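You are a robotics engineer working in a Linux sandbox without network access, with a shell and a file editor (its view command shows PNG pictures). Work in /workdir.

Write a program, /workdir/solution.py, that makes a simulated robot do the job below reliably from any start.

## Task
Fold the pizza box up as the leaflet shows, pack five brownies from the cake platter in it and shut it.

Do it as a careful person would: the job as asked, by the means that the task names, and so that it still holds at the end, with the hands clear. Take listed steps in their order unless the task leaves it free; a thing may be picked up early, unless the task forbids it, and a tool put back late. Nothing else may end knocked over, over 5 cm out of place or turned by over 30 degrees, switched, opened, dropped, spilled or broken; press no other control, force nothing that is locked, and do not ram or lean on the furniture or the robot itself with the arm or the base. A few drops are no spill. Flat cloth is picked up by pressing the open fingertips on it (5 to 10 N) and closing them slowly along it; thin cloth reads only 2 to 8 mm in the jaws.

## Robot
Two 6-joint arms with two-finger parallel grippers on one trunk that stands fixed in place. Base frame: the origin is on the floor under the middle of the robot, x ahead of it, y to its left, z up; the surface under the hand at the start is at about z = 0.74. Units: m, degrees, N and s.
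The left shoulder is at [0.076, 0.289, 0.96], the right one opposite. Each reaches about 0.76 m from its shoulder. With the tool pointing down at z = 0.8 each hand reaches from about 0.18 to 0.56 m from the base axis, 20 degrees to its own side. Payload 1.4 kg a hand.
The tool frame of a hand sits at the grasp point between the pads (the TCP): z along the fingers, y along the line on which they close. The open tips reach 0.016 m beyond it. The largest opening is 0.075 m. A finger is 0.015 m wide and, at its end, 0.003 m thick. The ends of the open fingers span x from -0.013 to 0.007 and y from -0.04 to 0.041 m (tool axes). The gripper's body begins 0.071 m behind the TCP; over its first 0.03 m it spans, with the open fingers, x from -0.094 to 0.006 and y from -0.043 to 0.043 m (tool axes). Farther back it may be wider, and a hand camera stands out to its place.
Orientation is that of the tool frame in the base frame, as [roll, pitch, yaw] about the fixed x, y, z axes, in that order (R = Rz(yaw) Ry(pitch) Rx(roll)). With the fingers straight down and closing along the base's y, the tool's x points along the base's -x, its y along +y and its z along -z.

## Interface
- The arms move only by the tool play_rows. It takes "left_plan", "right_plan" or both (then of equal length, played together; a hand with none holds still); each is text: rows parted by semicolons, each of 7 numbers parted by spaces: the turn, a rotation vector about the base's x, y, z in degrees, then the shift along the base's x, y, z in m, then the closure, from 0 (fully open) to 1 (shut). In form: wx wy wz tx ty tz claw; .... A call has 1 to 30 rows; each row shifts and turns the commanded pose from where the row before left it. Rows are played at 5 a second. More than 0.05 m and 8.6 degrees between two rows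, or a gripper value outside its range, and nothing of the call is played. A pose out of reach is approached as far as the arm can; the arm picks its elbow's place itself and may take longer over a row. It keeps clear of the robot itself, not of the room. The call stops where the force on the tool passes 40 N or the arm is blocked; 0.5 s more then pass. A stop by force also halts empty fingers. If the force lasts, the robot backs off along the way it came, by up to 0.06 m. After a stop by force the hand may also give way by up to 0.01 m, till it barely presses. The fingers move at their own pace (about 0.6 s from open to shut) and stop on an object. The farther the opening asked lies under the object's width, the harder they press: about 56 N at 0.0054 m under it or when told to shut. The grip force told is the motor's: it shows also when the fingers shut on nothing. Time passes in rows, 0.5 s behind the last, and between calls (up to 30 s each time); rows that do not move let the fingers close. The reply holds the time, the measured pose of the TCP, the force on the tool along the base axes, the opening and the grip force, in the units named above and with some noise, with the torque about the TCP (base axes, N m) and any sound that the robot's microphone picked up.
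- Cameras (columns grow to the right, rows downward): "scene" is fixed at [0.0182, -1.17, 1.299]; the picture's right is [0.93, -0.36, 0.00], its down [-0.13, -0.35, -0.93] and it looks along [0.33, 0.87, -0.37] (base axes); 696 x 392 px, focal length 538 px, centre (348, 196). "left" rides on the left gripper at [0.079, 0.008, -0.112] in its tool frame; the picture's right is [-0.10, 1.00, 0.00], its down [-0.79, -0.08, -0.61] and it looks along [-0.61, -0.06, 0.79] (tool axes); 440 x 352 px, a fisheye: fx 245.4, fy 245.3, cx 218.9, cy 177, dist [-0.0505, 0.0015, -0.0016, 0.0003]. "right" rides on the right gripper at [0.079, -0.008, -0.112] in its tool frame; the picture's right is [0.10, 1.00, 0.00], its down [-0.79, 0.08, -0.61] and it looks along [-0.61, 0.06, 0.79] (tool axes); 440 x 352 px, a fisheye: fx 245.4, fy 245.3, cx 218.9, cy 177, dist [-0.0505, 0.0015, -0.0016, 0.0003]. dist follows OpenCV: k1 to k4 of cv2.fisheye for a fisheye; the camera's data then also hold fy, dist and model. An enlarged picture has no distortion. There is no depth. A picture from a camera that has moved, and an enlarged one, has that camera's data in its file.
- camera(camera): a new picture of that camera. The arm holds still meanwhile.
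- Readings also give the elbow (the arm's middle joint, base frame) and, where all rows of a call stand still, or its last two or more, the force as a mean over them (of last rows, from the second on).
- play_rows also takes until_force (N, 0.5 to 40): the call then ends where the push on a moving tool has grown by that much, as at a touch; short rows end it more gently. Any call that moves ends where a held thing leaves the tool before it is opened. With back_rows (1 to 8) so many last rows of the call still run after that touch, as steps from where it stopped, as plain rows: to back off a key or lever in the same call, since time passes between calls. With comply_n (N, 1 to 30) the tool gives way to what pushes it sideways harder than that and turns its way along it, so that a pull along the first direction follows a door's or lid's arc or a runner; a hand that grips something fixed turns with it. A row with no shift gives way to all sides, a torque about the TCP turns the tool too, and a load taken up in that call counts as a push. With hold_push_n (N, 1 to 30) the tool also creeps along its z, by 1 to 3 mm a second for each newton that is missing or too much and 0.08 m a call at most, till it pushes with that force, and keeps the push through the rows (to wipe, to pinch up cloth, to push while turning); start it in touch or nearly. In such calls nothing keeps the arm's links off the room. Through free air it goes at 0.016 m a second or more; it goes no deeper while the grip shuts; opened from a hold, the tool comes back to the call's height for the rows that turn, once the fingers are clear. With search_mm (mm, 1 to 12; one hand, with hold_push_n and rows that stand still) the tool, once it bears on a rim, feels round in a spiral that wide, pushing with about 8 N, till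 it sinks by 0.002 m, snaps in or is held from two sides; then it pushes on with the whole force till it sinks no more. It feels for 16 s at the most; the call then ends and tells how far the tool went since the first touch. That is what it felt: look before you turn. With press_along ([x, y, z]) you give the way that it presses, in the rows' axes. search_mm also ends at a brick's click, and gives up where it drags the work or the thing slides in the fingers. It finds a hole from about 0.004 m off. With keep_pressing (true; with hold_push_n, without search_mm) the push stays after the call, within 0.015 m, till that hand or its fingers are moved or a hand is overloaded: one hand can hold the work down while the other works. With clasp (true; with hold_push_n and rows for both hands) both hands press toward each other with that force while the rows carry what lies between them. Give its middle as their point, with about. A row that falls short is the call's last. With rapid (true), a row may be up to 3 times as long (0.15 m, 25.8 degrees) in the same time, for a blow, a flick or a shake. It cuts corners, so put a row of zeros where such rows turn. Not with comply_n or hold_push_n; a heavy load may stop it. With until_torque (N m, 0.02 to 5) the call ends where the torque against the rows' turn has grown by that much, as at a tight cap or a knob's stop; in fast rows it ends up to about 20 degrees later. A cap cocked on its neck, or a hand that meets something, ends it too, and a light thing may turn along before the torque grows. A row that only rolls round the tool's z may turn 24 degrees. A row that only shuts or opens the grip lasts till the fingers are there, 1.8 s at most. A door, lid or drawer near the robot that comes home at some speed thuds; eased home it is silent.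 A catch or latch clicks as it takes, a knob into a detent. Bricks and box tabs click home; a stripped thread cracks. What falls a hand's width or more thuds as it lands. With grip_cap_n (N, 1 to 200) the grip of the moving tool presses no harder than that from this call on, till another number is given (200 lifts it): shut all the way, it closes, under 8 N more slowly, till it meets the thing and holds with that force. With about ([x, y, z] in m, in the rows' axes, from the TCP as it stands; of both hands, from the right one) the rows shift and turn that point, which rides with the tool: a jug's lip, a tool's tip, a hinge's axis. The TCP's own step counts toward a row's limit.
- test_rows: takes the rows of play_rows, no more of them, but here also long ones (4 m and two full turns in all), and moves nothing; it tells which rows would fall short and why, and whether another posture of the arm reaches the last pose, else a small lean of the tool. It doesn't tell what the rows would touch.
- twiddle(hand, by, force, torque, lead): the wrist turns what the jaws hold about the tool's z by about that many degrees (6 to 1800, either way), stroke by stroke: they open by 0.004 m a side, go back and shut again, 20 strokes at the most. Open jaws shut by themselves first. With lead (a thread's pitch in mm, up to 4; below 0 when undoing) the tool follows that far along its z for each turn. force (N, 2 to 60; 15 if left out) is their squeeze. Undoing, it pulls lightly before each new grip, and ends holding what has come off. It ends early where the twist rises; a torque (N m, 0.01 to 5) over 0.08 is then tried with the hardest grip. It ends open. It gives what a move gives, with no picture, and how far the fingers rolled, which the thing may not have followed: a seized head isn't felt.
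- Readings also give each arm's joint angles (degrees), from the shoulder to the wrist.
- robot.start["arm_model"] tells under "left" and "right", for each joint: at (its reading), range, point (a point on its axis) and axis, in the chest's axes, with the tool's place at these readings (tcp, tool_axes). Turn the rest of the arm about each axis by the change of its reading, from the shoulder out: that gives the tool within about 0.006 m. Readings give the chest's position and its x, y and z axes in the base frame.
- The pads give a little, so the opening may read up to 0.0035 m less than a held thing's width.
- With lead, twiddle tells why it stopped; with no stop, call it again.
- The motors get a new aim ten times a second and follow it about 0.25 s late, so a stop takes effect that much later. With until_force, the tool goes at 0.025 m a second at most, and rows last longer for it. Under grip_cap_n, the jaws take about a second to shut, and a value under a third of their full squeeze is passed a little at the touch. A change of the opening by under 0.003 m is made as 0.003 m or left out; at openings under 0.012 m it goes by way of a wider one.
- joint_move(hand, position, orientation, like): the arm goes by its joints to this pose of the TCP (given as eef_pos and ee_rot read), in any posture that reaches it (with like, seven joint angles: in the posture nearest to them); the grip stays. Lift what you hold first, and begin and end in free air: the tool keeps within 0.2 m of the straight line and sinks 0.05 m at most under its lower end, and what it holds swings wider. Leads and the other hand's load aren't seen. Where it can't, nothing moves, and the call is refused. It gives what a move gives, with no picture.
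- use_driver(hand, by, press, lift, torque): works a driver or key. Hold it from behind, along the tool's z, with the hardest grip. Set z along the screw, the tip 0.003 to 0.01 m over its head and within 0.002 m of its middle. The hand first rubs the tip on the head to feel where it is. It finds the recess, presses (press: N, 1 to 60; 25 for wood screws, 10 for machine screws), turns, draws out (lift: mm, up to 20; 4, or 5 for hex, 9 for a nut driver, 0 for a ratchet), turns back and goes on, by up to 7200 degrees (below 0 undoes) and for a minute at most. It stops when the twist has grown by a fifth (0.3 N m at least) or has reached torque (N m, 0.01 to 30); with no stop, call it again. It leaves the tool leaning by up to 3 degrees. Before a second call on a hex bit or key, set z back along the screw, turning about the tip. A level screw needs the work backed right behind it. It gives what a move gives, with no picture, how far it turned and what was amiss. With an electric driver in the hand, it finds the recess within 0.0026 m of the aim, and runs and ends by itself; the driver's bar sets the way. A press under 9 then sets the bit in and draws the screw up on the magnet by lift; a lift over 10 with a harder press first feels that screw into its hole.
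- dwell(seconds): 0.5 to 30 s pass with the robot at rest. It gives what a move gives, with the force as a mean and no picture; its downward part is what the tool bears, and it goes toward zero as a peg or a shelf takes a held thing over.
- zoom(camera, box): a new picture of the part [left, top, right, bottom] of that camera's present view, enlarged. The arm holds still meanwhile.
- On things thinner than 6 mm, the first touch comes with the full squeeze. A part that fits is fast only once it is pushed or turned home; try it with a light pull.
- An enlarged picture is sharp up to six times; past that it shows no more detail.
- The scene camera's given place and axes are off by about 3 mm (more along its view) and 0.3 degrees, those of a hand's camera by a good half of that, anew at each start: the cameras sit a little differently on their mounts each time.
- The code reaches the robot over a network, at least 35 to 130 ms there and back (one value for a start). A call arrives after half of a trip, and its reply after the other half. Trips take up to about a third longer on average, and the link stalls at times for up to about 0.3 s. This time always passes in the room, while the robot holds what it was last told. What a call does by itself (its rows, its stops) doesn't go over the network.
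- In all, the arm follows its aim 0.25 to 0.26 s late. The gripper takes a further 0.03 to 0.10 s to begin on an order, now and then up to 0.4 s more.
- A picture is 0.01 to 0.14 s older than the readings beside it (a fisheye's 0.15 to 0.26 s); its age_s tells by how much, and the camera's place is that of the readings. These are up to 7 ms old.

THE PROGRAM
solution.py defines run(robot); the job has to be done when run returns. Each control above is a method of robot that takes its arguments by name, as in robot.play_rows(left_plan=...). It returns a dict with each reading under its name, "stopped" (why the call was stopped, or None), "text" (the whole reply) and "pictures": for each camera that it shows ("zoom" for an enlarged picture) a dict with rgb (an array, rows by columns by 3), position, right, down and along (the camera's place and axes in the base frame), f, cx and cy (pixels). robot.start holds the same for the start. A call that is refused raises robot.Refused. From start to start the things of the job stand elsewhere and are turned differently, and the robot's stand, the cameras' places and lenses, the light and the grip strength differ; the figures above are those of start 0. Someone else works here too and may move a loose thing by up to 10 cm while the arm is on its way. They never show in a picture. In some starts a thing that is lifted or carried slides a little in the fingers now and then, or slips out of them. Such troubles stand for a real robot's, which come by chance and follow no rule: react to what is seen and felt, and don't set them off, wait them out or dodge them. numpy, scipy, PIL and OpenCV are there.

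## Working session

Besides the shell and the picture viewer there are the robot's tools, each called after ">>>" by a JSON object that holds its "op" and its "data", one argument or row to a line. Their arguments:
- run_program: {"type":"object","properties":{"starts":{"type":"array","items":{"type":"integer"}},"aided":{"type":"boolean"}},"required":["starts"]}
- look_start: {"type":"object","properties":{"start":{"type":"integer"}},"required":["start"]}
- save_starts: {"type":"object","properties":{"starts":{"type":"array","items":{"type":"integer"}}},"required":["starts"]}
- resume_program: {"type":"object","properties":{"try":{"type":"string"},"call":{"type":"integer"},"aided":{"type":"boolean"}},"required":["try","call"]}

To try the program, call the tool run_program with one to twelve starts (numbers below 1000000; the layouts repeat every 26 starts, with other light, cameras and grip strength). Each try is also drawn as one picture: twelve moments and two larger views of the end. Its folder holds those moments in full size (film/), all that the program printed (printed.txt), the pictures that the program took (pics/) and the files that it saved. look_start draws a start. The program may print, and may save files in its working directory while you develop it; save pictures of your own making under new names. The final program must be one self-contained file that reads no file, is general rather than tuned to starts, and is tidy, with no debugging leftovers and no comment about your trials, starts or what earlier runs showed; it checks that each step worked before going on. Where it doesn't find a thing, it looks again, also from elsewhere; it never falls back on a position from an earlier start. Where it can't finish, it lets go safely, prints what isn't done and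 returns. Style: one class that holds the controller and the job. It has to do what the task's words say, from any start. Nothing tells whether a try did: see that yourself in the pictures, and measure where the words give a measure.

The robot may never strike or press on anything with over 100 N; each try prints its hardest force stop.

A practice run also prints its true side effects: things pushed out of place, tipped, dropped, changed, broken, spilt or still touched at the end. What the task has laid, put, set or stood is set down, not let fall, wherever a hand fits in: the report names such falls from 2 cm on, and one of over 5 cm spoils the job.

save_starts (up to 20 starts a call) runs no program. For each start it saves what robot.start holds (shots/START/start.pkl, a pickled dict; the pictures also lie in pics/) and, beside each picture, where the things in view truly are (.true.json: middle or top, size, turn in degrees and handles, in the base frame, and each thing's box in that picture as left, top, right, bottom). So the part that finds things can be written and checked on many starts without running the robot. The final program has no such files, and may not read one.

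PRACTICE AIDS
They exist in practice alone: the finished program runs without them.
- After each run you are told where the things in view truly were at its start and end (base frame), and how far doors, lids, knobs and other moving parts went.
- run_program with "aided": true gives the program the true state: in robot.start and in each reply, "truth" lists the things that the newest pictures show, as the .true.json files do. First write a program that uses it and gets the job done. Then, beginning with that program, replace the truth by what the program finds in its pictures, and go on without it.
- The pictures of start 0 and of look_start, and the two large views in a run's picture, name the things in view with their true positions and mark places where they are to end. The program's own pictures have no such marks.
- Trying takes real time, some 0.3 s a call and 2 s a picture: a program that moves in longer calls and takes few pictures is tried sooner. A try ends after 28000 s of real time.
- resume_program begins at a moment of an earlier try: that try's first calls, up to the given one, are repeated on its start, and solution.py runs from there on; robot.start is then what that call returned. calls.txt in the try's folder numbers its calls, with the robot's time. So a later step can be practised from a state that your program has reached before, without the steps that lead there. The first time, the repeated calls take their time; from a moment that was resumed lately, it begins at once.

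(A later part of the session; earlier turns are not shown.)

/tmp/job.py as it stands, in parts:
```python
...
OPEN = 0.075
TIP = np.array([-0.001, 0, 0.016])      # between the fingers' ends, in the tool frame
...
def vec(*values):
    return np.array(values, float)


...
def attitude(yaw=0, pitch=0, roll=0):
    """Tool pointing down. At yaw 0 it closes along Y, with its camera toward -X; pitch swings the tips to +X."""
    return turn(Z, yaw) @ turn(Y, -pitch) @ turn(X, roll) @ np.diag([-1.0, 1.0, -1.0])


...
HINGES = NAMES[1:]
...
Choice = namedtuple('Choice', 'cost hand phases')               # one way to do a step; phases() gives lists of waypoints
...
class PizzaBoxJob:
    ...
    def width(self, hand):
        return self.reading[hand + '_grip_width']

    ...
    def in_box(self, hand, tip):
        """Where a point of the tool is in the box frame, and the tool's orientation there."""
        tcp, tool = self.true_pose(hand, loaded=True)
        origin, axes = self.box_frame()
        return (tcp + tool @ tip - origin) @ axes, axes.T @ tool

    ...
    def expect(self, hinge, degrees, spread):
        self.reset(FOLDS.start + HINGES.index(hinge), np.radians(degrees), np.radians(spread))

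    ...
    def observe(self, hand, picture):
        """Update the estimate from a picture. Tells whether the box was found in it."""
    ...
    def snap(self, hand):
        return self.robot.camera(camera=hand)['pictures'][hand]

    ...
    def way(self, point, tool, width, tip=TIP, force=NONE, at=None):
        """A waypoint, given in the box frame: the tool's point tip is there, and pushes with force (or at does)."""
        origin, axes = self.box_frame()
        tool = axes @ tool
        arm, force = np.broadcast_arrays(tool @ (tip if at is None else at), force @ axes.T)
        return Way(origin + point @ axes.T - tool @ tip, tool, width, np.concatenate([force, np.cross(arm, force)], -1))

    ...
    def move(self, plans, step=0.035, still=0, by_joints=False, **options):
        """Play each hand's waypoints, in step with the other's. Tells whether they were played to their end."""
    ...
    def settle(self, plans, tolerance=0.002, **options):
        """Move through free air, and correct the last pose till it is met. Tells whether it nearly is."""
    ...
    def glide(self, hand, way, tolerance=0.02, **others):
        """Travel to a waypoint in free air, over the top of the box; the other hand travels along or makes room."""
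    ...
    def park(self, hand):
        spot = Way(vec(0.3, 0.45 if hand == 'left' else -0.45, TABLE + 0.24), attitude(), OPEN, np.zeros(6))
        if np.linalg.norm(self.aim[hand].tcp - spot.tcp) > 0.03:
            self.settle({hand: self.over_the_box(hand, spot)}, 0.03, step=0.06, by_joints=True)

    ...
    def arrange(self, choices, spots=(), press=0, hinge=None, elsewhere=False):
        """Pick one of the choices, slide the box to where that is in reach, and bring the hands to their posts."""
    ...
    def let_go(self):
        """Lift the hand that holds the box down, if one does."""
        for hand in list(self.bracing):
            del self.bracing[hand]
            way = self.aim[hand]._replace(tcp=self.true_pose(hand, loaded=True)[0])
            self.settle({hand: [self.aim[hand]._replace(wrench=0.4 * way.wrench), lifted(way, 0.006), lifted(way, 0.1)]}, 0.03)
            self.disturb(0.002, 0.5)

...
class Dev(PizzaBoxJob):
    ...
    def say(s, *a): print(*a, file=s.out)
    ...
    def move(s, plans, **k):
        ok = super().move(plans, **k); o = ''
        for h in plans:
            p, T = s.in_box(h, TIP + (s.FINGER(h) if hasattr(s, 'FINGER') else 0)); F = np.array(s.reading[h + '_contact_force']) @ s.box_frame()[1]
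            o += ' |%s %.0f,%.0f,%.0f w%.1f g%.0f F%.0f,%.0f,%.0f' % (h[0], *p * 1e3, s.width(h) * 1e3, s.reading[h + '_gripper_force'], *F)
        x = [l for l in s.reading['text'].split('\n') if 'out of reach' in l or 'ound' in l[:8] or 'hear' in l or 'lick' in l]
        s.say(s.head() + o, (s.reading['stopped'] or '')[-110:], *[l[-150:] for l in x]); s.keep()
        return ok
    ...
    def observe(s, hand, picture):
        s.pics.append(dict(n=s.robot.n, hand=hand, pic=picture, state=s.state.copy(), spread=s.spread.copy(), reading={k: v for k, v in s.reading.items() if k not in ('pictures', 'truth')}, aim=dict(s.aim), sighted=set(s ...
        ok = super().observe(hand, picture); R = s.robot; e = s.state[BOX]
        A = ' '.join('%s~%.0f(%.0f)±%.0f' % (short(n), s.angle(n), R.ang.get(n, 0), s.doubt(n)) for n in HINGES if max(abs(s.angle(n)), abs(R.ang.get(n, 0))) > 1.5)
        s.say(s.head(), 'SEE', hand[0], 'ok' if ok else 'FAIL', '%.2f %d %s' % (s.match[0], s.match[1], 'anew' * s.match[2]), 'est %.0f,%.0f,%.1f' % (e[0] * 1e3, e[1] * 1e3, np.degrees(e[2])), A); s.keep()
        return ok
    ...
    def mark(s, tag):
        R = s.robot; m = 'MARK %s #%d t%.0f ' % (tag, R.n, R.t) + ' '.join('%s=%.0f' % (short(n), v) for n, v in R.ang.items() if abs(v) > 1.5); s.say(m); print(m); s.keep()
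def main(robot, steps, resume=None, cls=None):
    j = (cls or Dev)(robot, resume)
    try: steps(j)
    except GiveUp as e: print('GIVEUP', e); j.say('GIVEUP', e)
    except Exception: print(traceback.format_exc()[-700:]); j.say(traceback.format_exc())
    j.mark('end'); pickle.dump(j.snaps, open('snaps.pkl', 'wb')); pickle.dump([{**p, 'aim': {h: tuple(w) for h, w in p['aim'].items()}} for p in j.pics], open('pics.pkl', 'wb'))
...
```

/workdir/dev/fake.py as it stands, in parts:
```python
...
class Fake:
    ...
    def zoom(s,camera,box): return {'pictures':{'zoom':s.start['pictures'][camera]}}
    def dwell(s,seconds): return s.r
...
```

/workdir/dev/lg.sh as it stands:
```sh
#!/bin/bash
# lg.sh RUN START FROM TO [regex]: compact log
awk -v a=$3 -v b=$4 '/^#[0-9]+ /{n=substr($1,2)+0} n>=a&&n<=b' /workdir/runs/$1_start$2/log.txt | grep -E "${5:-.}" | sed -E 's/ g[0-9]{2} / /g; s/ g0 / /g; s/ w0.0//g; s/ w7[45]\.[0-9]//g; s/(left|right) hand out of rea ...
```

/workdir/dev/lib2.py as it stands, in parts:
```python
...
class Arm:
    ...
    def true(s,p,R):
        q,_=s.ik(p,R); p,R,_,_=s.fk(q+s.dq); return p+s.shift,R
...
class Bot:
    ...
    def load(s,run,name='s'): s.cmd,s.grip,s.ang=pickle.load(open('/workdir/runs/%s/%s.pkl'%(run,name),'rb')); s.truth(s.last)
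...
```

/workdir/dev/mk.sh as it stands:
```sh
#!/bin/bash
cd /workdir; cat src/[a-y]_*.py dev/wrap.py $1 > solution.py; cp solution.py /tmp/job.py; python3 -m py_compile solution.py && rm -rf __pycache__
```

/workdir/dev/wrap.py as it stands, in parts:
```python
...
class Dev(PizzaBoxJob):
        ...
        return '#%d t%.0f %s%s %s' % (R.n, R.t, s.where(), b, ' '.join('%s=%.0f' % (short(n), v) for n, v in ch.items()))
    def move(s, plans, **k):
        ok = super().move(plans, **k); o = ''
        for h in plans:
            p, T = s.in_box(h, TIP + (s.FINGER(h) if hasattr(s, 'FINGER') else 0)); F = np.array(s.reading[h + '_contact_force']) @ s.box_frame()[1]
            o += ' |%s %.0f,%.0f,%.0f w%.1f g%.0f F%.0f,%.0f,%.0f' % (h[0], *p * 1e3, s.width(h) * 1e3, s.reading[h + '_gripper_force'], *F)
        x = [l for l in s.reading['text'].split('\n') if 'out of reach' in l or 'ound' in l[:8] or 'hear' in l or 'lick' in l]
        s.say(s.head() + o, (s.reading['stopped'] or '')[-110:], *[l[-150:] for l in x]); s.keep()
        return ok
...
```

```bash
cd /workdir
cat > /tmp/e.py <<'E'
def truth(j,*names,sp=1.5):
    for h in names or HINGES: j.expect(h,j.robot.ang.get(h,0),sp)
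def steps(j):
    truth(j)
    inner=partial(j.wall_way,-1); outer=partial(j.wall_way,1)
    def phases():
        return [[outer(175, 70, 48, 75), outer(158, 12, 48, 75)],
                [outer(141, 14, 48, 75, 0.5, 0.5), outer(134, 27, 48, 75, 1.5, 1.8), outer(121, 37, 52, 75, 3, 1.5), outer(109, 42, 58, 75, 3.7, 0.5)],
                [outer(109, 42, 58, 50, 3.5), inner(73, 78, 48, 50, 3, -1), inner(63, 58, 27, 50, 1, -5)],
                [inner(66, 38, 12, 42, -1.5, -5), inner(78, 24, 3, 28, 0, -3), inner(88, 20, 0, 16, 0, -2), inner(93, 19, 0, 10, 0, -2, 10)],
                [inner(85, 18, 0, 27), inner(85, 100, 0, 27)]]
    j.arrange([Choice(0, 'left', phases)], list(product((0, -0.03), (-0.05, -0.07, -0.085))), 18, 'front wall')
    above, rise, over, down, away = phases()
    def go(tag,ways,**k):
        j.move({'left':ways},**{'step':0.008,'still':1,**k}); t=j.reading['text']
        z=j.in_box('left',TIP-j.width('left')/2*Y)[0]*1e3; j.say(tag,'inner',z[1:].round(),[l for l in t.split('\n') if ':' not in l[:28] and 'allow' not in l][:3]); return z[2]
    j.settle({'left':above},0.003)
    go('rise',rise)
    for w in over: z=go('over',[w])
    for k in range(8):
        z=go('press',[inner(64,min(z,56),22,48,0,-min(7+3*k,16))],still=4)
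        if z<44: break
    for w in down[1 if z<38 else 0:-1]: go('down',[w])
    go('home',down[-1:],still=4,grip_cap_n=200)
    j.settle({'left': away}, 0.03); j.mark('rolled')
    truth(j); j.observe('left',j.snap('left')); j.let_go(); j.observe('right',j.snap('right'))
def run(robot): main(robot,steps,'040')
E
dev/mk.sh /tmp/e.py; tail -3 runs/040_start1/calls.txt | cut -c1-120; python3 dev/fake.py 1 040 193 2>&1 | tail -3; tail -30 /tmp/dry/log.txt | cut -c1-140 | head -12
```

```text
191 304.8 s camera
192 306.7 s play_rows
193 306.7 s camera
MARK rolled #208 t330 WT=53 FW=49 fFE=79 nFE=77 nBE=71 fBE=79 fS=78 nS=78
MARK end #211 t332 WT=53 FW=49 fFE=79 nFE=77 nBE=71 fBE=79 fS=78 nS=78
cpu 0.19356410000000002
resumed at call 193 t 306.7 306.7
PLAN m19 place- l [-30. -50.] [0. 0. 0.] cpu0.0
#194 t309 arrange:840  |l -19,149,93 w75.0 g0 F1,0,0 
#195 t310 brace:849  |r -33,-51,18 w0.0 g43 F-0,1,-1 
#196 t311 brace:849  |r -30,-50,23 w0.0 g43 F-0,1,-1 
#197 t313 brace:850  |r -39,-70,-34 w0.0 g43 F-0,1,-1 
#198 t313 arrange:843  SEE l ok 1.00 0  est 360,-4,-0.7 FW~49(49)±2 WT~53(53)±2 fS~78(78)±2 fFE~79(79)±2 fBE~79(79)±2 nS~78(78)±2 nFE~77(77)
#199 t315 steps:1224  |l -16,133,40 w75.0 g0 F1,0,0 
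#200 t318 go:1222  |l -18,80,84 w75.0 g0 F1,0,0 
rise inner [ 62. 117.] ['']
#201 t319 go:1222  |l -18,88,70 w50.0 g0 F1,0,0 
over inner [76. 92.] ['']
```

>>> {"op": "resume_program", "data": {
  "try": "040_start1",
  "call": 193,
  "aided": true
}}

```text
start 1: the program ran to its end; ended at 347 s after 21 calls; force stops 0; side effects: bake box is still touched; bake box front is still touched; bake box inner is still touched; picture: runs/045_start1/film.png
truly, at the start (base frame, m): pizza box middle [0.325, -0.022, 0.741], turned 175.0 degrees; brownie middle [0.565, 0.005, 0.757], turned -91.0 degrees; pizza box inside top [0.325, -0.024, 0.743], turned 175.0 degrees; brownie middle [0.564, 0.083, 0.757], turned -92.0 degrees; brownie middle [0.566, -0.072, 0.757], turned -88.0 degrees; brownie middle [0.566, 0.16, 0.757], turned -87.0 degrees; brownie middle [0.565, -0.15, 0.757], turned -87.0 degrees; pizza box inner wall middle [0.341, 0.162, 0.741], turned to 0.0 degrees (shut 90.0, open 0.0); pizza box wall top middle [0.338, 0.133, 0.741], turned to -0.0 degrees (shut 90.0, open 0.0); pizza box front wall middle [0.336, 0.105, 0.741], turned to -0.0 degrees (shut 90.0, open 0.0); pizza box left front ear middle [0.457, 0.094, 0.741], turned to -0.0 degrees (shut 90.0, open 0.0); pizza box right front ear middle [0.214, 0.115, 0.741], turned to -0.0 degrees (shut 90.0, open 0.0); pizza box back wall middle [0.314, -0.149, 0.741], turned to -0.0 degrees (shut 90.0, open 0.0); pizza box lid middle [0.304, -0.27, 0.741], turned to 0.0 degrees (shut 90.0, open 0.0); pizza box right back ear middle [0.193, -0.138, 0.741], turned to 0.0 degrees (shut 90.0, open 0.0); pizza box left back ear middle [0.436, -0.159, 0.741], turned to 0.0 degrees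 (shut 90.0, open 0.0)
truly, at the end (base frame, m): pizza box middle [0.372, -0.002, 0.742], turned 180.0 degrees; brownie middle [0.565, 0.005, 0.757], turned -91.0 degrees; pizza box inside top [0.372, -0.004, 0.743], turned 180.0 degrees; brownie middle [0.564, 0.083, 0.757], turned -92.0 degrees; brownie middle [0.566, -0.072, 0.757], turned -88.0 degrees; brownie middle [0.566, 0.16, 0.757], turned -87.0 degrees; brownie middle [0.565, -0.15, 0.757], turned -87.0 degrees; pizza box wall top middle [0.372, 0.096, 0.793], turned to 88.2 degrees (shut 90.0, open 0.0); pizza box inner wall middle [0.372, 0.085, 0.769], turned to 73.3 degrees (shut 90.0, open 0.0); pizza box front wall middle [0.372, 0.099, 0.767], turned to 90.0 degrees (shut 90.0, open 0.0); pizza box right front ear middle [0.305, 0.096, 0.767], turned to 89.6 degrees (shut 90.0, open 0.0); pizza box right back ear middle [0.302, -0.109, 0.767], turned to 71.3 degrees (shut 90.0, open 0.0); pizza box right side middle [0.275, -0.002, 0.767], turned to 89.1 degrees (shut 90.0, open 0.0); pizza box back wall middle [0.372, -0.129, 0.741], turned to 0.0 degrees (shut 90.0, open 0.0); pizza box left back ear middle [0.441, -0.106, 0.767], turned to 78.5 degrees (shut 90.0, open 0.0); pizza box left side middle [0.469, -0.002, 0.767], turned to 89.1 degrees (shut 90.0, open 0.0)
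truly, parts that move: pizza box inner wall turns from 90 (shut) to 0 (open) degrees: 0 at the start, 0 to 73.3 on the way, 73.3 at the end; pizza box wall top turns from 90 (shut) to 0 (open) degrees: -0 at the start, -0 to 93.7 on the way, 88.2 at the end; pizza box front wall turns from 90 (shut) to 0 (open) degrees: -0 at the start, -0 to 92.8 on the way, 90 at the end; pizza box left front ear turns from 90 (shut) to 0 (open) degrees: -0 at the start, -0 to 141.7 on the way, 89.8 at the end; pizza box right front ear turns from 90 (shut) to 0 (open) degrees: -0 at the start, -0 to 134.5 on the way, 89.6 at the end; pizza box back wall turns from 90 (shut) to 0 (open) degrees: -0 at the start, -0 to -0 on the way, 0 at the end; pizza box lid turns from 90 (shut) to 0 (open) degrees: 0 at the start, 0 to 0 on the way, 0 at the end; pizza box right back ear turns from 90 (shut) to 0 (open) degrees: 0 at the start, 0 to 71.4 on the way, 71.3 at the end
 go
    j.move({'left':ways},**{'step':0.008,'still':1,**k}); t=j.reading['text']
    ~~~~~~^^^^^^^^^^^^^^^^^^^^^^^^^^^^^^^^^^^^^^^^^^^^^^
  File "solution.py", line 1175, in move
    ok = super().move(plans, **k); o = ''
  File "solution.py", line 681, in move
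    return bool(slipped) and self.move({hand: ways[min(leg, len(ways) - 1):] for hand, ways in plans.items()},
                             ~~~~~~~~~^^^^^^^^^^^^^^^^^^^^^^^^^^^^^^^^^^^^^^^^^^^^^^^^^^^^^^^^^^^^^^^^^^^^^^^^
                                       step, still, by_joints, **options)
                                       ^^^^^^^^^^^^^^^^^^^^^^^^^^^^^^^^^^
TypeError: Dev.move() takes 2 positional arguments but 5 were given

MARK end #214 t347 IW=73 WT=88 FW=90 fFE=90 nFE=90 nBE=71 fBE=78 fS=78 nS=89
```

```bash
cd /workdir; dev/lg.sh 045 1 193 260
```

```text
#194 arrange B372,-2,0.0 IW=1 WT=53 nBE=71 FW=49 nFE=77 fFE=79 fBE=79 nS=78 |l -16,144,99 F1,1,1 
#195 brace |r -27,-50,24 F2,1,0 
#196 brace |r -33,-48,4 F-1,-0,19 
#197 arrange SEE l ok 0.90 99 est 359,-4,-0.6 FW~49(49)±1 WT~54(53)±1 IW~2(1)±1 fS~78(78)±1 fFE~79(79)±2 fBE~79(79)±2 nS~78(78)±1 nFE~77(77)±1 nBE~71(
#198 steps IW=2 FW=42 |l -17,134,43 F-0,0,1 
#199 go WT=51 FW=81 nFE=89 nS=75 fFE=88 |l -17,87,71 F0,3,-0 
rise inner [ 67. 103.] []
#200 go WT=48 FW=84 nFE=92 fFE=91 |l -18,93,62 w50.5 F-0,3,-0 
over inner [79. 83.] []
#201 go WT=56 FW=87 nFE=100 fFE=99 |l -18,87,58 w50.2 F0,2,-1 
over inner [70. 76.] []
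#202 go WT=68 IW=8 FW=93 nFE=115 nS=82 fFE=114 |l -18,80,50 w50.5 g1 F-0,0,6 
over inner [58. 62.] []
#203 go WT=71 IW=9 nS=83 |l -18,81,50 w47.8 g1 F-0,-1,7 
press inner [59. 59.] []
#204 go WT=72 fFE=115 |l -18,81,49 w48.1 g2 F-0,-1,9 
press inner [59. 58.] []
#205 go WT=73 IW=11 nFE=116 nS=85 |l -17,81,48 w48.1 g3 F-0,-1,12 
press inner [59. 57.] []
#206 go WT=87 IW=12 FW=89 nFE=113 nS=92 fFE=113 |l -17,84,40 w48.1 g3 F1,-0,14 
press inner [62. 49.] []
#207 go |l -16,83,40 w48.3 g4 F1,-0,19 
press inner [61. 49.] []
#208 go IW=13 |l -16,84,40 w48.3 g3 F0,1,19 
press inner [61. 49.] []
#209 go nFE=112 fFE=112 |l -17,83,40 w48.3 g4 F0,-0,19 
press inner [61. 49.] []
#210 go |l -17,83,40 w48.3 g3 F-0,-0,19 
press inner [61. 49.] []
#211 go |l -18,82,43 w42.7 g2 F-1,1,10 
down inner [61. 48.] []
#212 go WT=82 IW=21 nFE=109 fFE=109 |l -18,86,47 w31.9 F-1,3,16 
down inner [70. 49.] []
#214 recover WT=88 IW=73 FW=90 nFE=90 nS=89 fFE=90 |r -32,-49,4 F0,1,17 
Traceback (most recent call last):
 File "solution.py", line 1204, in main
 try: steps(j)
 ~~~~~^^^
 File "solution.py", line 1230, in steps
 for w in down[1 if z<38 else 0:-1]: go('down',[w])
 ~~^^^^^^^^^^^^
 File "solution.py", line 1222, in go
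 j.move({'left':ways},**{'step'.008,'still':1,**k}); t=j.reading['text']
 ~~~~~~^^^^^^^^^^^^^^^^^^^^^^^^^^^^^^^^^^^^^^^^^^^^^^
 File "solution.py", line 1175, in move
 ok = super().move(plans, **k); o = ''
 File "solution.py", line 681, in move
 return bool(slipped) and self.move({hand: ways[min(leg, len(ways) - 1):] for hand, ways in plans.items()},
 ~~~~~~~~~^^^^^^^^^^^^^^^^^^^^^^^^^^^^^^^^^^^^^^^^^^^^^^^^^^^^^^^^^^^^^^^^^^^^^^^^
TypeError: Dev.move() takes 2 positional arguments but 5 were given
MARK end #214 IW=73 WT=88 FW=90 fFE=90 nFE=90 nBE=71 fBE=78 fS=78 nS=89
```

```bash
cd /workdir; python3 - <<'E'
import re
s=open('dev/wrap.py').read()
s=s.replace("def move(s, plans, **k):\n        ok = super().move(plans, **k)","def move(s, plans, *a, **k):\n        ok = super().move(plans, *a, **k)")
open('dev/wrap.py','w').write(s)
e=open('/tmp/e.py').read()
e=e.replace("outer(109, 42, 58, 75, 3.7, 0.5)]","outer(110, 43, 58, 75, 3.5, 0.5)]")
e=e.replace("[outer(109, 42, 58, 50, 3.5), inner(73, 78, 48, 50, 3, -1), inner(63, 58, 27, 50, 1, -5)]","[outer(110, 43, 58, 53, 3.3), inner(74, 80, 48, 54, 2.5, -1), inner(65, 60, 27, 56, 0, -5)]")
e=e.replace("inner(64,min(z,56),22,48,0,-min(7+3*k,16))","inner(63,min(z,56),20,52,-0.5,-min(10+4*k,22))")
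e=e.replace("if z<44: break","if z<42: break").replace("[l for l in t.split('\\n') if ':' not in l[:28] and 'allow' not in l][:3]","[l for l in t.split('\\n') if l[:4] not in ('left','righ','ches','time')][:3]")
open('/tmp/e.py','w').write(e)
E
dev/mk.sh /tmp/e.py
```

```text
(no output)
```

>>> {"op": "resume_program", "data": {
  "try": "040_start1",
  "call": 193,
  "aided": true
}}

```text
start 1: the program ran to its end; ended at 347 s after 25 calls; force stops 0; side effects: none; picture: runs/046_start1/film.png
truly, at the start (base frame, m): pizza box middle [0.325, -0.022, 0.741], turned 175.0 degrees; brownie middle [0.565, 0.005, 0.757], turned -91.0 degrees; pizza box inside top [0.325, -0.024, 0.743], turned 175.0 degrees; brownie middle [0.564, 0.083, 0.757], turned -92.0 degrees; brownie middle [0.566, -0.072, 0.757], turned -88.0 degrees; brownie middle [0.566, 0.16, 0.757], turned -87.0 degrees; brownie middle [0.565, -0.15, 0.757], turned -87.0 degrees; pizza box inner wall middle [0.341, 0.162, 0.741], turned to 0.0 degrees (shut 90.0, open 0.0); pizza box wall top middle [0.338, 0.133, 0.741], turned to -0.0 degrees (shut 90.0, open 0.0); pizza box front wall middle [0.336, 0.105, 0.741], turned to -0.0 degrees (shut 90.0, open 0.0); pizza box left front ear middle [0.457, 0.094, 0.741], turned to -0.0 degrees (shut 90.0, open 0.0); pizza box right front ear middle [0.214, 0.115, 0.741], turned to -0.0 degrees (shut 90.0, open 0.0); pizza box back wall middle [0.314, -0.149, 0.741], turned to -0.0 degrees (shut 90.0, open 0.0); pizza box lid middle [0.304, -0.27, 0.741], turned to 0.0 degrees (shut 90.0, open 0.0); pizza box right back ear middle [0.193, -0.138, 0.741], turned to 0.0 degrees (shut 90.0, open 0.0); pizza box left back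 ear middle [0.436, -0.159, 0.741], turned to 0.0 degrees (shut 90.0, open 0.0)
truly, at the end (base frame, m): pizza box middle [0.372, -0.002, 0.741], turned 180.0 degrees; brownie middle [0.565, 0.005, 0.757], turned -91.0 degrees; pizza box inside top [0.372, -0.003, 0.743], turned 180.0 degrees; brownie middle [0.564, 0.083, 0.757], turned -92.0 degrees; brownie middle [0.566, -0.072, 0.757], turned -88.0 degrees; brownie middle [0.566, 0.16, 0.757], turned -87.0 degrees; brownie middle [0.565, -0.15, 0.757], turned -87.0 degrees; pizza box inner wall middle [0.373, 0.108, 0.798], turned to 51.4 degrees (shut 90.0, open 0.0); pizza box wall top middle [0.373, 0.131, 0.784], turned to 53.3 degrees (shut 90.0, open 0.0); pizza box front wall middle [0.373, 0.116, 0.761], turned to 50.7 degrees (shut 90.0, open 0.0); pizza box right front ear middle [0.299, 0.103, 0.772], turned to 78.3 degrees (shut 90.0, open 0.0); pizza box right back ear middle [0.297, -0.109, 0.772], turned to 71.3 degrees (shut 90.0, open 0.0); pizza box left front ear middle [0.446, 0.102, 0.772], turned to 79.5 degrees (shut 90.0, open 0.0); pizza box right side middle [0.271, -0.001, 0.767], turned to 78.7 degrees (shut 90.0, open 0.0); pizza box back wall middle [0.372, -0.129, 0.742], turned to 0.0 degrees (shut 90.0, open 0.0); pizza box left back ear middle [0.446, -0.106, 0.772], turned to 78.5 degrees (shut 90.0, open 0.0)
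truly, parts that move: pizza box inner wall turns from 90 (shut) to 0 (open) degrees: 0 at the start, 0 to 103.5 on the way, 51.4 at the end; pizza box wall top turns from 90 (shut) to 0 (open) degrees: -0 at the start, -0 to 89.4 on the way, 53.3 at the end; pizza box front wall turns from 90 (shut) to 0 (open) degrees: -0 at the start, -0 to 90.5 on the way, 50.7 at the end; pizza box left front ear turns from 90 (shut) to 0 (open) degrees: -0 at the start, -0 to 110.1 on the way, 79.5 at the end; pizza box right front ear turns from 90 (shut) to 0 (open) degrees: -0 at the start, -0 to 109.9 on the way, 78.3 at the end; pizza box back wall turns from 90 (shut) to 0 (open) degrees: -0 at the start, -0 to -0 on the way, 0 at the end; pizza box lid turns from 90 (shut) to 0 (open) degrees: 0 at the start, 0 to 0 on the way, 0 at the end; pizza box right back ear turns from 90 (shut) to 0 (open) degrees: 0 at the start, 0 to 71.3 on the way, 71.3 at the end
MARK rolled #215 t345 IW=51 WT=53 FW=51 fFE=80 nFE=78 nBE=71 fBE=78 fS=78 nS=79
MARK end #218 t347 IW=51 WT=53 FW=51 fFE=80 nFE=78 nBE=71 fBE=78 fS=78 nS=79
```

```bash
cd /workdir; dev/lg.sh 046 1 198 260
```

```text
#198 steps IW=2 FW=42 |l -17,133,42 F-0,0,2 
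#199 go WT=51 FW=81 nFE=88 nS=75 fFE=88 |l -19,88,72 F1,2,0 
rise inner [ 68. 104.] []
#200 go WT=49 FW=82 nFE=90 fFE=89 |l -21,93,64 w53.2 g1 F-1,2,0 
over inner [79. 86.] []
#201 go WT=58 nFE=95 fFE=94 |l -20,89,59 w53.2 F-2,2,0 
over inner [71. 79.] []
#202 go WT=72 IW=8 FW=88 nFE=110 nS=81 fFE=109 |l -19,85,50 w56.7 g1 F-2,-1,5 
over inner [60. 63.] []
#203 go WT=89 IW=10 FW=86 nS=91 fFE=110 |l -19,86,41 w51.6 g3 F-2,-2,7 
press inner [62. 50.] []
#204 go IW=12 |l -18,85,40 w51.6 g2 F0,-1,15 
press inner [61. 49.] []
#205 go IW=14 |l -17,85,40 w51.6 g4 F1,-0,21 
press inner [61. 49.] []
#206 go WT=87 IW=16 nFE=109 fFE=109 |l -19,86,38 w51.8 g4 F0,0,22 
press inner [62. 47.] []
#207 go WT=86 IW=18 |l -20,86,37 w51.8 g4 F-0,0,23 
press inner [61. 46.] []
#208 go IW=20 nFE=108 fFE=108 |l -20,86,37 w51.8 g4 F-0,0,24 
press inner [62. 46.] []
#209 go WT=84 IW=22 |l -19,86,37 w51.8 g4 F0,1,23 
press inner [62. 45.] []
#210 go WT=82 IW=24 nFE=106 fFE=106 |l -19,86,36 w51.6 g4 F1,1,23 
press inner [62. 45.] []
#211 go IW=26 nFE=105 fFE=105 |l -19,83,41 w43.5 F-1,1,9 
down inner [62. 46.] []
#212 go IW=65 FW=88 nFE=89 nS=89 fFE=89 |l -20,88,24 w27.8 F-1,-1,3 
down inner [75. 25.] []
#213 go IW=77 FW=89 WT=86 |l -19,93,22 w18.1 F-2,2,4 
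down inner [84. 22.] []
#214 go IW=104 FW=90 WT=70 fFE=91 |l -19,96,22 w11.9 F-1,3,6 
home inner [90. 22.] []
#215 steps IW=51 WT=53 nS=79 FW=51 nFE=78 fFE=80 |l -16,99,97 w26.7 F0,-0,-0 
MARK rolled #215 IW=51 WT=53 FW=51 fFE=80 nFE=78 nBE=71 fBE=78 fS=78 nS=79
#216 steps SEE l ok 0.93 154 est 359,-4,-0.7 FW~50(51)±1 WT~53(53)±1 IW~52(51)±1 fS~77(78)±1 fFE~80(80)±2 fBE~78(78)±2 nS~79(79)±1 nFE~78(78)±1 nBE~71
#217 let_go |r -31,-50,101 F-2,-1,-1 
#218 steps SEE r ok 0.89 186 est 360,-3,-0.7 FW~49(51)±2 WT~52(53)±2 IW~52(51)±2 fS~78(78)±2 fFE~80(80)±2 fBE~80(78)±1 nS~78(79)±1 nFE~78(78)±2 nBE~71
MARK end #218 IW=51 WT=53 FW=51 fFE=80 nFE=78 nBE=71 fBE=78 fS=78 nS=79
```

```bash
cd /workdir; grep -E "^#21[1-5] " runs/046_start1/log.txt | cut -c1-200; tail -9 runs/046_start1/calls.txt; grep -E "^#20[34] " runs/043_start1/log.txt | cut -c1-200; grep -E "^#2(07|10|11|16) " runs/044_start1/log.txt | cut -c1-200; ls runs/046_start1/film runs/046_start1/pics; python3 -c "
import json;d=json.load(open('shots/1/pics/000_left.true.json')) if 0 else None
import glob;print(glob.glob('shots/1/*')+glob.glob('shots/1/pics/*'))"
```

```text
#211 t338 go:1222 IW=26 nFE=105 fFE=105 |l -19,83,41 w43.5 g13 F-1,1,9 
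#212 t339 go:1222 IW=65 FW=88 nFE=89 nS=89 fFE=89 |l -20,88,24 w27.8 g0 F-1,-1,3 
#213 t341 go:1222 IW=77 FW=89 WT=86 |l -19,93,22 w18.1 g22 F-2,2,4 
#214 t343 go:1222 IW=104 FW=90 WT=70 fFE=91 |l -19,96,22 w11.9 g38 F-1,3,6 
#215 t345 steps:1232 IW=51 WT=53 nS=79 FW=51 nFE=78 fFE=80 |l -16,99,97 w26.7 g0 F0,-0,-0 
210 334.9 s play_rows
211 337.8 s play_rows
212 339.1 s play_rows
213 341.2 s play_rows
214 343.2 s play_rows
215 344.7 s play_rows
216 344.8 s camera
217 346.8 s play_rows
218 346.9 s camera
#203 t337 steps:1219 WT=40 IW=116 nS=86 |l -20,88,29 w19.2 g16 F-1,4,7 
#204 t338 steps:1220 WT=54 IW=124 FW=91 nS=87 |l -19,93,29 w8.6 g44 F-0,2,7 
#207 t344 go:1213 WT=58 |l -19,93,6 w8.6 g20 F-0,1,7 
#210 t353 go:1213 B373,-3,0.0 WT=59 BW=0 |l -19,93,16 w8.4 g37 F-1,2,18 
#211 t355 go:1213 IW=120 |l -19,92,16 w8.4 g37 F-2,1,24 
#216 t368 go:1213  |l -20,93,23 w8.4 g56 F-1,2,11 
runs/046_start1/film:
00_307s.png
01_307s.png
02_323s.png
03_323s.png
04_323s.png
05_323s.png
06_341s.png
07_341s.png
08_341s.png
09_341s.png
10_347s.png
11_347s.png

runs/046_start1/pics:
233_right.json
233_right.png
237_left.json
237_left.png
258_left.json
258_left.png
260_right.json
260_right.png
['shots/1/start.pkl', 'shots/1/pics', 'shots/1/pics/000_scene.png', 'shots/1/pics/000_left.json', 'shots/1/pics/000_left.png', 'shots/1/pics/000_scene.json', 'shots/1/pics/000_scene.true.json', 'shots/1/pics/000_right.true.json', 'shots/1/pics/000_right.png', 'shots/1/pics/000_left.true.json', 'shots/1/pics/000_right.json']
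```

```bash
cd /workdir
cat > /tmp/e.py <<'E'
def truth(j,*names,sp=1.5):
    for h in names or HINGES: j.expect(h,j.robot.ang.get(h,0),sp)
def steps(j):
    inner=partial(j.wall_way,-1); outer=partial(j.wall_way,1)
    def go(tag,ways,**k):
        j.move({'left':ways},**{'step':0.008,'still':2,**k}); t=j.reading['text']; j.say(tag,[l for l in t.split('\n') if l[:4] not in ('left','righ','ches','time')][:3])
        return 'lick' in t
    ok=(go('A',[inner(93,19,0,10,0,-2,10)],still=15) or go('B',[inner(93,19,7,10,0,-2,10)],still=6) or go('B2',[inner(93,19,0,10,0,-2,10)],still=6)
      or go('C',[outer(103,19,0,17,0,-1),outer(103,8,0,17,0,-4)]) or go('C2',[outer(103,8,0,10,0,-3,10)],still=10)
      or go('D',[outer(103,8,0,13,0,-3)],still=5) or go('D2',[outer(103,8,0,10,0,-3,10)],still=10)
      or go('E',[outer(103,8,0,10,0,-15,10)],still=10,grip_cap_n=15) or go('F',[outer(103,25,0,10,0,0,10)],still=10,grip_cap_n=200))
    j.settle({'left': [inner(85, 18, 0, 27), inner(85, 100, 0, 27)]}, 0.03); j.mark('rolled')
    truth(j); j.observe('left',j.snap('left')); j.let_go(); j.observe('right',j.snap('right'))
def run(robot): main(robot,steps,'046')
E
dev/mk.sh /tmp/e.py
```

```text
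(no output)
```

>>> {"op": "resume_program", "data": {
  "try": "046_start1",
  "call": 214,
  "aided": true
}}

```text
start 1: the program ran to its end; ended at 377 s after 13 calls; force stops 0; side effects: none; picture: runs/047_start1/film.png
truly, at the start (base frame, m): pizza box middle [0.325, -0.022, 0.741], turned 175.0 degrees; brownie middle [0.565, 0.005, 0.757], turned -91.0 degrees; pizza box inside top [0.325, -0.024, 0.743], turned 175.0 degrees; brownie middle [0.564, 0.083, 0.757], turned -92.0 degrees; brownie middle [0.566, -0.072, 0.757], turned -88.0 degrees; brownie middle [0.566, 0.16, 0.757], turned -87.0 degrees; brownie middle [0.565, -0.15, 0.757], turned -87.0 degrees; pizza box inner wall middle [0.341, 0.162, 0.741], turned to 0.0 degrees (shut 90.0, open 0.0); pizza box wall top middle [0.338, 0.133, 0.741], turned to -0.0 degrees (shut 90.0, open 0.0); pizza box front wall middle [0.336, 0.105, 0.741], turned to -0.0 degrees (shut 90.0, open 0.0); pizza box left front ear middle [0.457, 0.094, 0.741], turned to -0.0 degrees (shut 90.0, open 0.0); pizza box right front ear middle [0.214, 0.115, 0.741], turned to -0.0 degrees (shut 90.0, open 0.0); pizza box back wall middle [0.314, -0.149, 0.741], turned to -0.0 degrees (shut 90.0, open 0.0); pizza box lid middle [0.304, -0.27, 0.741], turned to 0.0 degrees (shut 90.0, open 0.0); pizza box right back ear middle [0.193, -0.138, 0.741], turned to 0.0 degrees (shut 90.0, open 0.0); pizza box left back ear middle [0.436, -0.159, 0.741], turned to 0.0 degrees (shut 90.0, open 0.0)
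truly, at the end (base frame, m): pizza box middle [0.373, -0.002, 0.742], turned 180.0 degrees; brownie middle [0.565, 0.005, 0.757], turned -91.0 degrees; pizza box inside top [0.373, -0.003, 0.743], turned 180.0 degrees; brownie middle [0.564, 0.083, 0.757], turned -92.0 degrees; brownie middle [0.566, -0.072, 0.757], turned -88.0 degrees; brownie middle [0.566, 0.16, 0.757], turned -87.0 degrees; brownie middle [0.565, -0.15, 0.757], turned -87.0 degrees; pizza box wall top middle [0.373, 0.097, 0.794], turned to 71.8 degrees (shut 90.0, open 0.0); pizza box inner wall middle [0.373, 0.093, 0.77], turned to 107.0 degrees (shut 90.0, open 0.0); pizza box front wall middle [0.373, 0.1, 0.767], turned to 89.8 degrees (shut 90.0, open 0.0); pizza box right front ear middle [0.305, 0.097, 0.768], turned to 89.6 degrees (shut 90.0, open 0.0); pizza box right back ear middle [0.302, -0.109, 0.768], turned to 71.3 degrees (shut 90.0, open 0.0); pizza box right side middle [0.275, -0.001, 0.767], turned to 88.4 degrees (shut 90.0, open 0.0); pizza box back wall middle [0.372, -0.129, 0.742], turned to 0.1 degrees (shut 90.0, open 0.0); pizza box left back ear middle [0.442, -0.106, 0.768], turned to 78.5 degrees (shut 90.0, open 0.0); pizza box left side middle [0.47, -0.002, 0.767], turned to 88.4 degrees (shut 90.0, open 0.0)
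truly, parts that move: pizza box inner wall turns from 90 (shut) to 0 (open) degrees: 0 at the start, 0 to 113.7 on the way, 107 at the end; pizza box wall top turns from 90 (shut) to 0 (open) degrees: -0 at the start, -0 to 89.4 on the way, 71.8 at the end; pizza box front wall turns from 90 (shut) to 0 (open) degrees: -0 at the start, -0 to 90.5 on the way, 89.8 at the end; pizza box left front ear turns from 90 (shut) to 0 (open) degrees: -0 at the start, -0 to 110.1 on the way, 89.6 at the end; pizza box right front ear turns from 90 (shut) to 0 (open) degrees: -0 at the start, -0 to 109.9 on the way, 89.6 at the end; pizza box back wall turns from 90 (shut) to 0 (open) degrees: -0 at the start, -0 to 1.1 on the way, 0.1 at the end; pizza box lid turns from 90 (shut) to 0 (open) degrees: 0 at the start, 0 to 0 on the way, 0 at the end; pizza box right back ear turns from 90 (shut) to 0 (open) degrees: 0 at the start, 0 to 71.3 on the way, 71.3 at the end
MARK rolled #224 t375 IW=107 WT=72 FW=90 fFE=90 nFE=90 nBE=71 fBE=78 fS=78 nS=88
MARK end #227 t377 IW=107 WT=72 FW=90 fFE=90 nFE=90 nBE=71 fBE=78 fS=88 nS=88
```

```bash
cd /workdir; cut -c1-170 runs/047_start1/log.txt
```

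```text
resumed at call 214 t 343.2 343.2
#215 t347 go:1213 B372,-2,0.0 IW=111 FW=90 WT=69 nFE=90 nBE=71 nS=88 fFE=90 fBE=78 |l -18,98,22 w8.4 g56 F2,-0,7 
A []
#216 t349 go:1213 IW=114 WT=66 |l -17,97,23 w9.7 g57 F3,-6,6 
B []
#217 t351 go:1213 IW=107 WT=73 |l -19,98,22 w8.4 g56 F-3,1,4 
B2 []
#218 t353 go:1213 IW=109 WT=70 |l -17,95,3 w16.7 g0 F-1,0,5 
C []
#219 t357 go:1213 IW=110 |l -15,98,4 w8.4 g56 F1,-0,2 
C2 []
#220 t358 go:1213 IW=109 |l -17,97,3 w12.7 g0 F-0,0,-1 
D []
#221 t366 go:1213 WT=71 |l -15,98,3 w8.9 g18 F1,-0,1 
D2 []
#222 t370 go:1213  |l -15,97,3 w8.9 g18 F-0,-2,13 
E []
#223 t374 go:1213 B372,-2,0.0 tilt1 BW=1 |l -16,98,8 w8.9 g18 F1,-2,-8 
F []
#224 t375 steps:1219 B373,-2,0.0 BW=0 IW=107 |l -17,99,98 w27.0 g0 F0,0,0 
MARK rolled #224 t375 IW=107 WT=72 FW=90 fFE=90 nFE=90 nBE=71 fBE=78 fS=78 nS=88
#225 t375 steps:1220  SEE l ok 0.89 183  est 358,-3,-0.5 FW~90(90)±1 WT~72(72)±1 IW~108(107)±1 fS~78(78)±1 fFE~90(90)±1 fBE~78(78)±2 nS~90(88)±1 nFE~90(90)±1 nBE~71(71)±1
#226 t377 let_go:859  |r -30,-50,100 w0.0 g43 F0,-0,-1 
#227 t377 steps:1220 fS=88 SEE r ok 0.76 302  est 359,-1,-0.6 FW~88(90)±1 WT~72(72)±2 IW~108(107)±2 fS~81(88)±1 fFE~88(90)±2 fBE~80(78)±1 nS~88(88)±1 nFE~89(90)±2 nBE~71(
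MARK end #227 t377 IW=107 WT=72 FW=90 fFE=90 nFE=90 nBE=71 fBE=78 fS=88 nS=88
```

```bash
cd /workdir
python3 - <<'E'
import pickle
S=pickle.load(open('runs/047_start1/snaps.pkl','rb'))
import sys; sys.path.insert(0,'/tmp')
for t in sorted(S)[1:2]:
    d=pickle.loads(S[t]); print([k for k in d['reading']]); print(d['reading']['text'][:200])
E
cat > /tmp/e.py <<'E'
def truth(j,*names,sp=1.5):
    for h in names or HINGES: j.expect(h,j.robot.ang.get(h,0),sp)
def steps(j):
    def go(tag,ways,**k):
        j.move({'left':ways},**{'step':0.008,'still':2,**k}); t=j.reading['text']; j.say(tag,[l for l in t.split('\n') if l[:4] not in ('left','righ','ches','time')][:3], {k:v for k,v in j.reading.items() if 'ound' in k})
        return 'lick' in t
    truth(j)
    j.park('right')
    j.glide('left', j.way(vec(-0.02,0.02,0.045),attitude(90),OPEN)); j.robot.dwell(seconds=8); j.observe('left',j.snap('left'))
    j.robot.zoom(camera='left',box=[110,60,330,236])
    top=lambda z,F=0: j.way(vec(-0.016,0.096,z),attitude(-90),0,force=-F*Z)
    j.glide('left',top(0.075),0.003)
    go('touch',[top(0.06),top(0.055,3)])
    for F in (10,18,27): go('press',[top(0.054,F)],still=8)
    j.settle({'left':[top(0.056,5),top(0.07),top(0.12)]},0.03); j.mark('pressed')
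    j.glide('left', j.way(vec(-0.02,0.02,0.045),attitude(90),OPEN)); j.observe('left',j.snap('left'))
    j.robot.zoom(camera='left',box=[110,60,330,236])
def run(robot): main(robot,steps,'047')
E
python3 - <<'E'
import sys; sys.path.insert(0,'/tmp')
from job import attitude
import numpy as np
print(attitude(90)[:,0].round(2), attitude(-90)[:,0].round(2))
E
dev/mk.sh /tmp/e.py
```

```text
['stopped', 'text', 'time_s', 'left_eef_pos', 'left_ee_rot', 'left_contact_force', 'left_mean force', 'left_ft_torque', 'left_grip_width', 'left_gripper_force', 'left_joint angles', 'left_elbow', 'right_eef_pos', 'right_ee_rot', 'right_contact_force', 'right_mean force', 'right_ft_torque', 'right_grip_width', 'right_gripper_force', 'right_joint angles', 'right_elbow', "left joints allow a turn about the tool's z of", 'chest position', 'chest axes', 'truth']
time_s: 346.9
left_eef_pos: [0.3522, 0.0926, 0.7773]
left_ee_rot: [-179.4, 0.4, -179.3]
left_contact_force: [1.5, -0.4, 7.4]
left_mean force: [0.92, -0.36, 6.85]
left_ft_torque: [0.16, 0.23, -0.09]
le
[-0. -1.  0.] [-0.  1.  0.]
```

>>> {"op": "resume_program", "data": {
  "try": "047_start1",
  "call": 227,
  "aided": true
}}

```text
start 1: the program ran to its end; ended at 416 s after 20 calls; force stops 0; side effects: none; picture: runs/048_start1/film.png
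truly, at the start (base frame, m): pizza box middle [0.325, -0.022, 0.741], turned 175.0 degrees; brownie middle [0.565, 0.005, 0.757], turned -91.0 degrees; pizza box inside top [0.325, -0.024, 0.743], turned 175.0 degrees; brownie middle [0.564, 0.083, 0.757], turned -92.0 degrees; brownie middle [0.566, -0.072, 0.757], turned -88.0 degrees; brownie middle [0.566, 0.16, 0.757], turned -87.0 degrees; brownie middle [0.565, -0.15, 0.757], turned -87.0 degrees; pizza box inner wall middle [0.341, 0.162, 0.741], turned to 0.0 degrees (shut 90.0, open 0.0); pizza box wall top middle [0.338, 0.133, 0.741], turned to -0.0 degrees (shut 90.0, open 0.0); pizza box front wall middle [0.336, 0.105, 0.741], turned to -0.0 degrees (shut 90.0, open 0.0); pizza box left front ear middle [0.457, 0.094, 0.741], turned to -0.0 degrees (shut 90.0, open 0.0); pizza box right front ear middle [0.214, 0.115, 0.741], turned to -0.0 degrees (shut 90.0, open 0.0); pizza box back wall middle [0.314, -0.149, 0.741], turned to -0.0 degrees (shut 90.0, open 0.0); pizza box lid middle [0.304, -0.27, 0.741], turned to 0.0 degrees (shut 90.0, open 0.0); pizza box right back ear middle [0.193, -0.138, 0.741], turned to 0.0 degrees (shut 90.0, open 0.0); pizza box left back ear middle [0.436, -0.159, 0.741], turned to 0.0 degrees (shut 90.0, open 0.0)
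truly, at the end (base frame, m): pizza box middle [0.373, -0.002, 0.741], turned 180.0 degrees; brownie middle [0.565, 0.005, 0.757], turned -91.0 degrees; pizza box inside top [0.373, -0.003, 0.743], turned 180.0 degrees; brownie middle [0.564, 0.083, 0.757], turned -92.0 degrees; brownie middle [0.566, -0.072, 0.757], turned -88.0 degrees; brownie middle [0.566, 0.16, 0.757], turned -87.0 degrees; brownie middle [0.565, -0.15, 0.757], turned -87.0 degrees; pizza box wall top middle [0.373, 0.097, 0.793], turned to 88.8 degrees (shut 90.0, open 0.0); pizza box inner wall middle [0.373, 0.093, 0.768], turned to 90.4 degrees (shut 90.0, open 0.0); pizza box right side middle [0.276, -0.001, 0.767], turned to 89.1 degrees (shut 90.0, open 0.0); pizza box right front ear middle [0.305, 0.097, 0.767], turned to 89.6 degrees (shut 90.0, open 0.0); pizza box left side middle [0.469, -0.002, 0.767], turned to 89.1 degrees (shut 90.0, open 0.0); pizza box right back ear middle [0.302, -0.109, 0.767], turned to 71.3 degrees (shut 90.0, open 0.0); pizza box left back ear middle [0.441, -0.106, 0.767], turned to 78.5 degrees (shut 90.0, open 0.0); pizza box back wall middle [0.372, -0.129, 0.742], turned to 0.1 degrees (shut 90.0, open 0.0); cake platter middle [0.565, 0.005, 0.743], turned -90.0 degrees
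truly, parts that move: pizza box inner wall turns from 90 (shut) to 0 (open) degrees: 0 at the start, 0 to 113.7 on the way, 90.4 at the end; pizza box wall top turns from 90 (shut) to 0 (open) degrees: -0 at the start, -0 to 88.8 on the way, 88.8 at the end; pizza box front wall turns from 90 (shut) to 0 (open) degrees: -0 at the start, -0 to 90.5 on the way, 89.4 at the end; pizza box left front ear turns from 90 (shut) to 0 (open) degrees: -0 at the start, -0 to -0 on the way, -0 at the end; pizza box right front ear turns from 90 (shut) to 0 (open) degrees: -0 at the start, -0 to 90 on the way, 89.6 at the end; pizza box back wall turns from 90 (shut) to 0 (open) degrees: -0 at the start, -0 to 1.1 on the way, 0.1 at the end; pizza box lid turns from 90 (shut) to 0 (open) degrees: 0 at the start, 0 to 0 on the way, 0 at the end; pizza box right back ear turns from 90 (shut) to 0 (open) degrees: 0 at the start, 0 to 71.3 on the way, 71.3 at the end
MARK pressed #242 t410 IW=90 WT=89 FW=89 fFE=90 nFE=90 nBE=71 fBE=78 fS=89 nS=89
MARK end #247 t415 IW=90 WT=89 FW=89 fFE=90 nFE=90 nBE=71 fBE=78 fS=89 nS=89
```

```bash
cd /workdir; cut -c1-170 runs/048_start1/log.txt; ls runs/048_start1/pics
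```

```text
resumed at call 227 t 377.3 377.3
#228 t380 park:726 B373,-2,0.0 WT=72 IW=107 FW=90 nFE=90 nS=88 fS=88 nBE=71 fBE=78 |r -51,-449,225 w75.1 g0 F2,-1,0 
#229 t382 steps:1216  |l -20,25,85 w62.9 g0 F2,-1,0  left hand out of reach, approached as far as the arm can: row 7 (row 7: joint 6 at its end (1 is at the shoulder); sh
#230 t383 steps:1216  |l -20,25,83 w74.8 g0 F1,-1,1  left hand out of reach, approached as far as the arm can: row 1 (row 1: joint 6 at its end (1 is at the shoulder); sh
#231 t384 steps:1216  |l -20,25,83 w74.8 g0 F0,-1,1  left hand out of reach, approached as far as the arm can: row 1 (row 1: joint 6 at its end (1 is at the shoulder); sh
#233 t392 steps:1216  SEE l ok 0.92 121  est 359,-3,-0.6 FW~90(90)±1 WT~72(72)±1 IW~107(107)±2 fS~87(88)±1 fFE~89(90)±1 fBE~78(78)±1 nS~88(88)±1 nFE~90(90)±2 nBE~71(71)±2
#235 t396 steps:1219  |l -12,95,83 w0.0 g43 F-0,1,0 
#236 t397 steps:1219  |l -17,100,73 w0.0 g43 F2,-0,-0 
#237 t398 steps:1219  |l -16,96,76 w0.0 g43 F1,-1,0 
#238 t400 go:1212 WT=76 IW=104 |l -18,95,56 w0.0 g43 F-0,1,4 
touch [] {}
#239 t403 go:1212 WT=80 IW=99 |l -18,93,56 w0.0 g43 F-0,-0,13  heard: click, click
press ['heard: click, click'] {}
#240 t406 go:1212 WT=83 IW=96 |l -17,93,55 w0.0 g43 F0,-0,18 
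press [] {}
#241 t408 go:1212 WT=89 IW=90 |l -19,94,53 w0.0 g43 F0,1,27 
press [] {}
#242 t410 steps:1222  |l -16,93,119 w0.0 g43 F-1,-0,-0 
MARK pressed #242 t410 IW=90 WT=89 FW=89 fFE=90 nFE=90 nBE=71 fBE=78 fS=89 nS=89
#243 t413 steps:1223  |l -29,24,86 w64.0 g0 F-2,1,1  left hand out of reach, approached as far as the arm can: row 13 (row 13: joint 6 at its end (1 is at the shoulder); 
#244 t414 steps:1223  |l -27,25,86 w75.1 g0 F-1,0,-0  left hand out of reach, approached as far as the arm can: row 1 (row 1: joint 6 at its end (1 is at the shoulder); s
#245 t415 steps:1223  |l -25,24,85 w75.1 g0 F-0,-1,0  left hand out of reach, approached as far as the arm can: row 1 (row 1: joint 6 at its end (1 is at the shoulder); s
#246 t415 steps:1223  SEE l ok 0.89 127  est 360,-3,-0.6 FW~91(89)±1 WT~72(89)±1 IW~107(90)±2 fS~88(89)±1 fFE~89(90)±1 fBE~79(78)±1 nS~88(89)±1 nFE~89(90)±1 nBE~71(71)±2
MARK end #247 t415 IW=90 WT=89 FW=89 fFE=90 nFE=90 nBE=71 fBE=78 fS=89 nS=89
273_right.json
273_right.png
280_left.json
280_left.png
281_zoom.json
281_zoom.png
294_left.json
294_left.png
295_zoom.json
295_zoom.png
```

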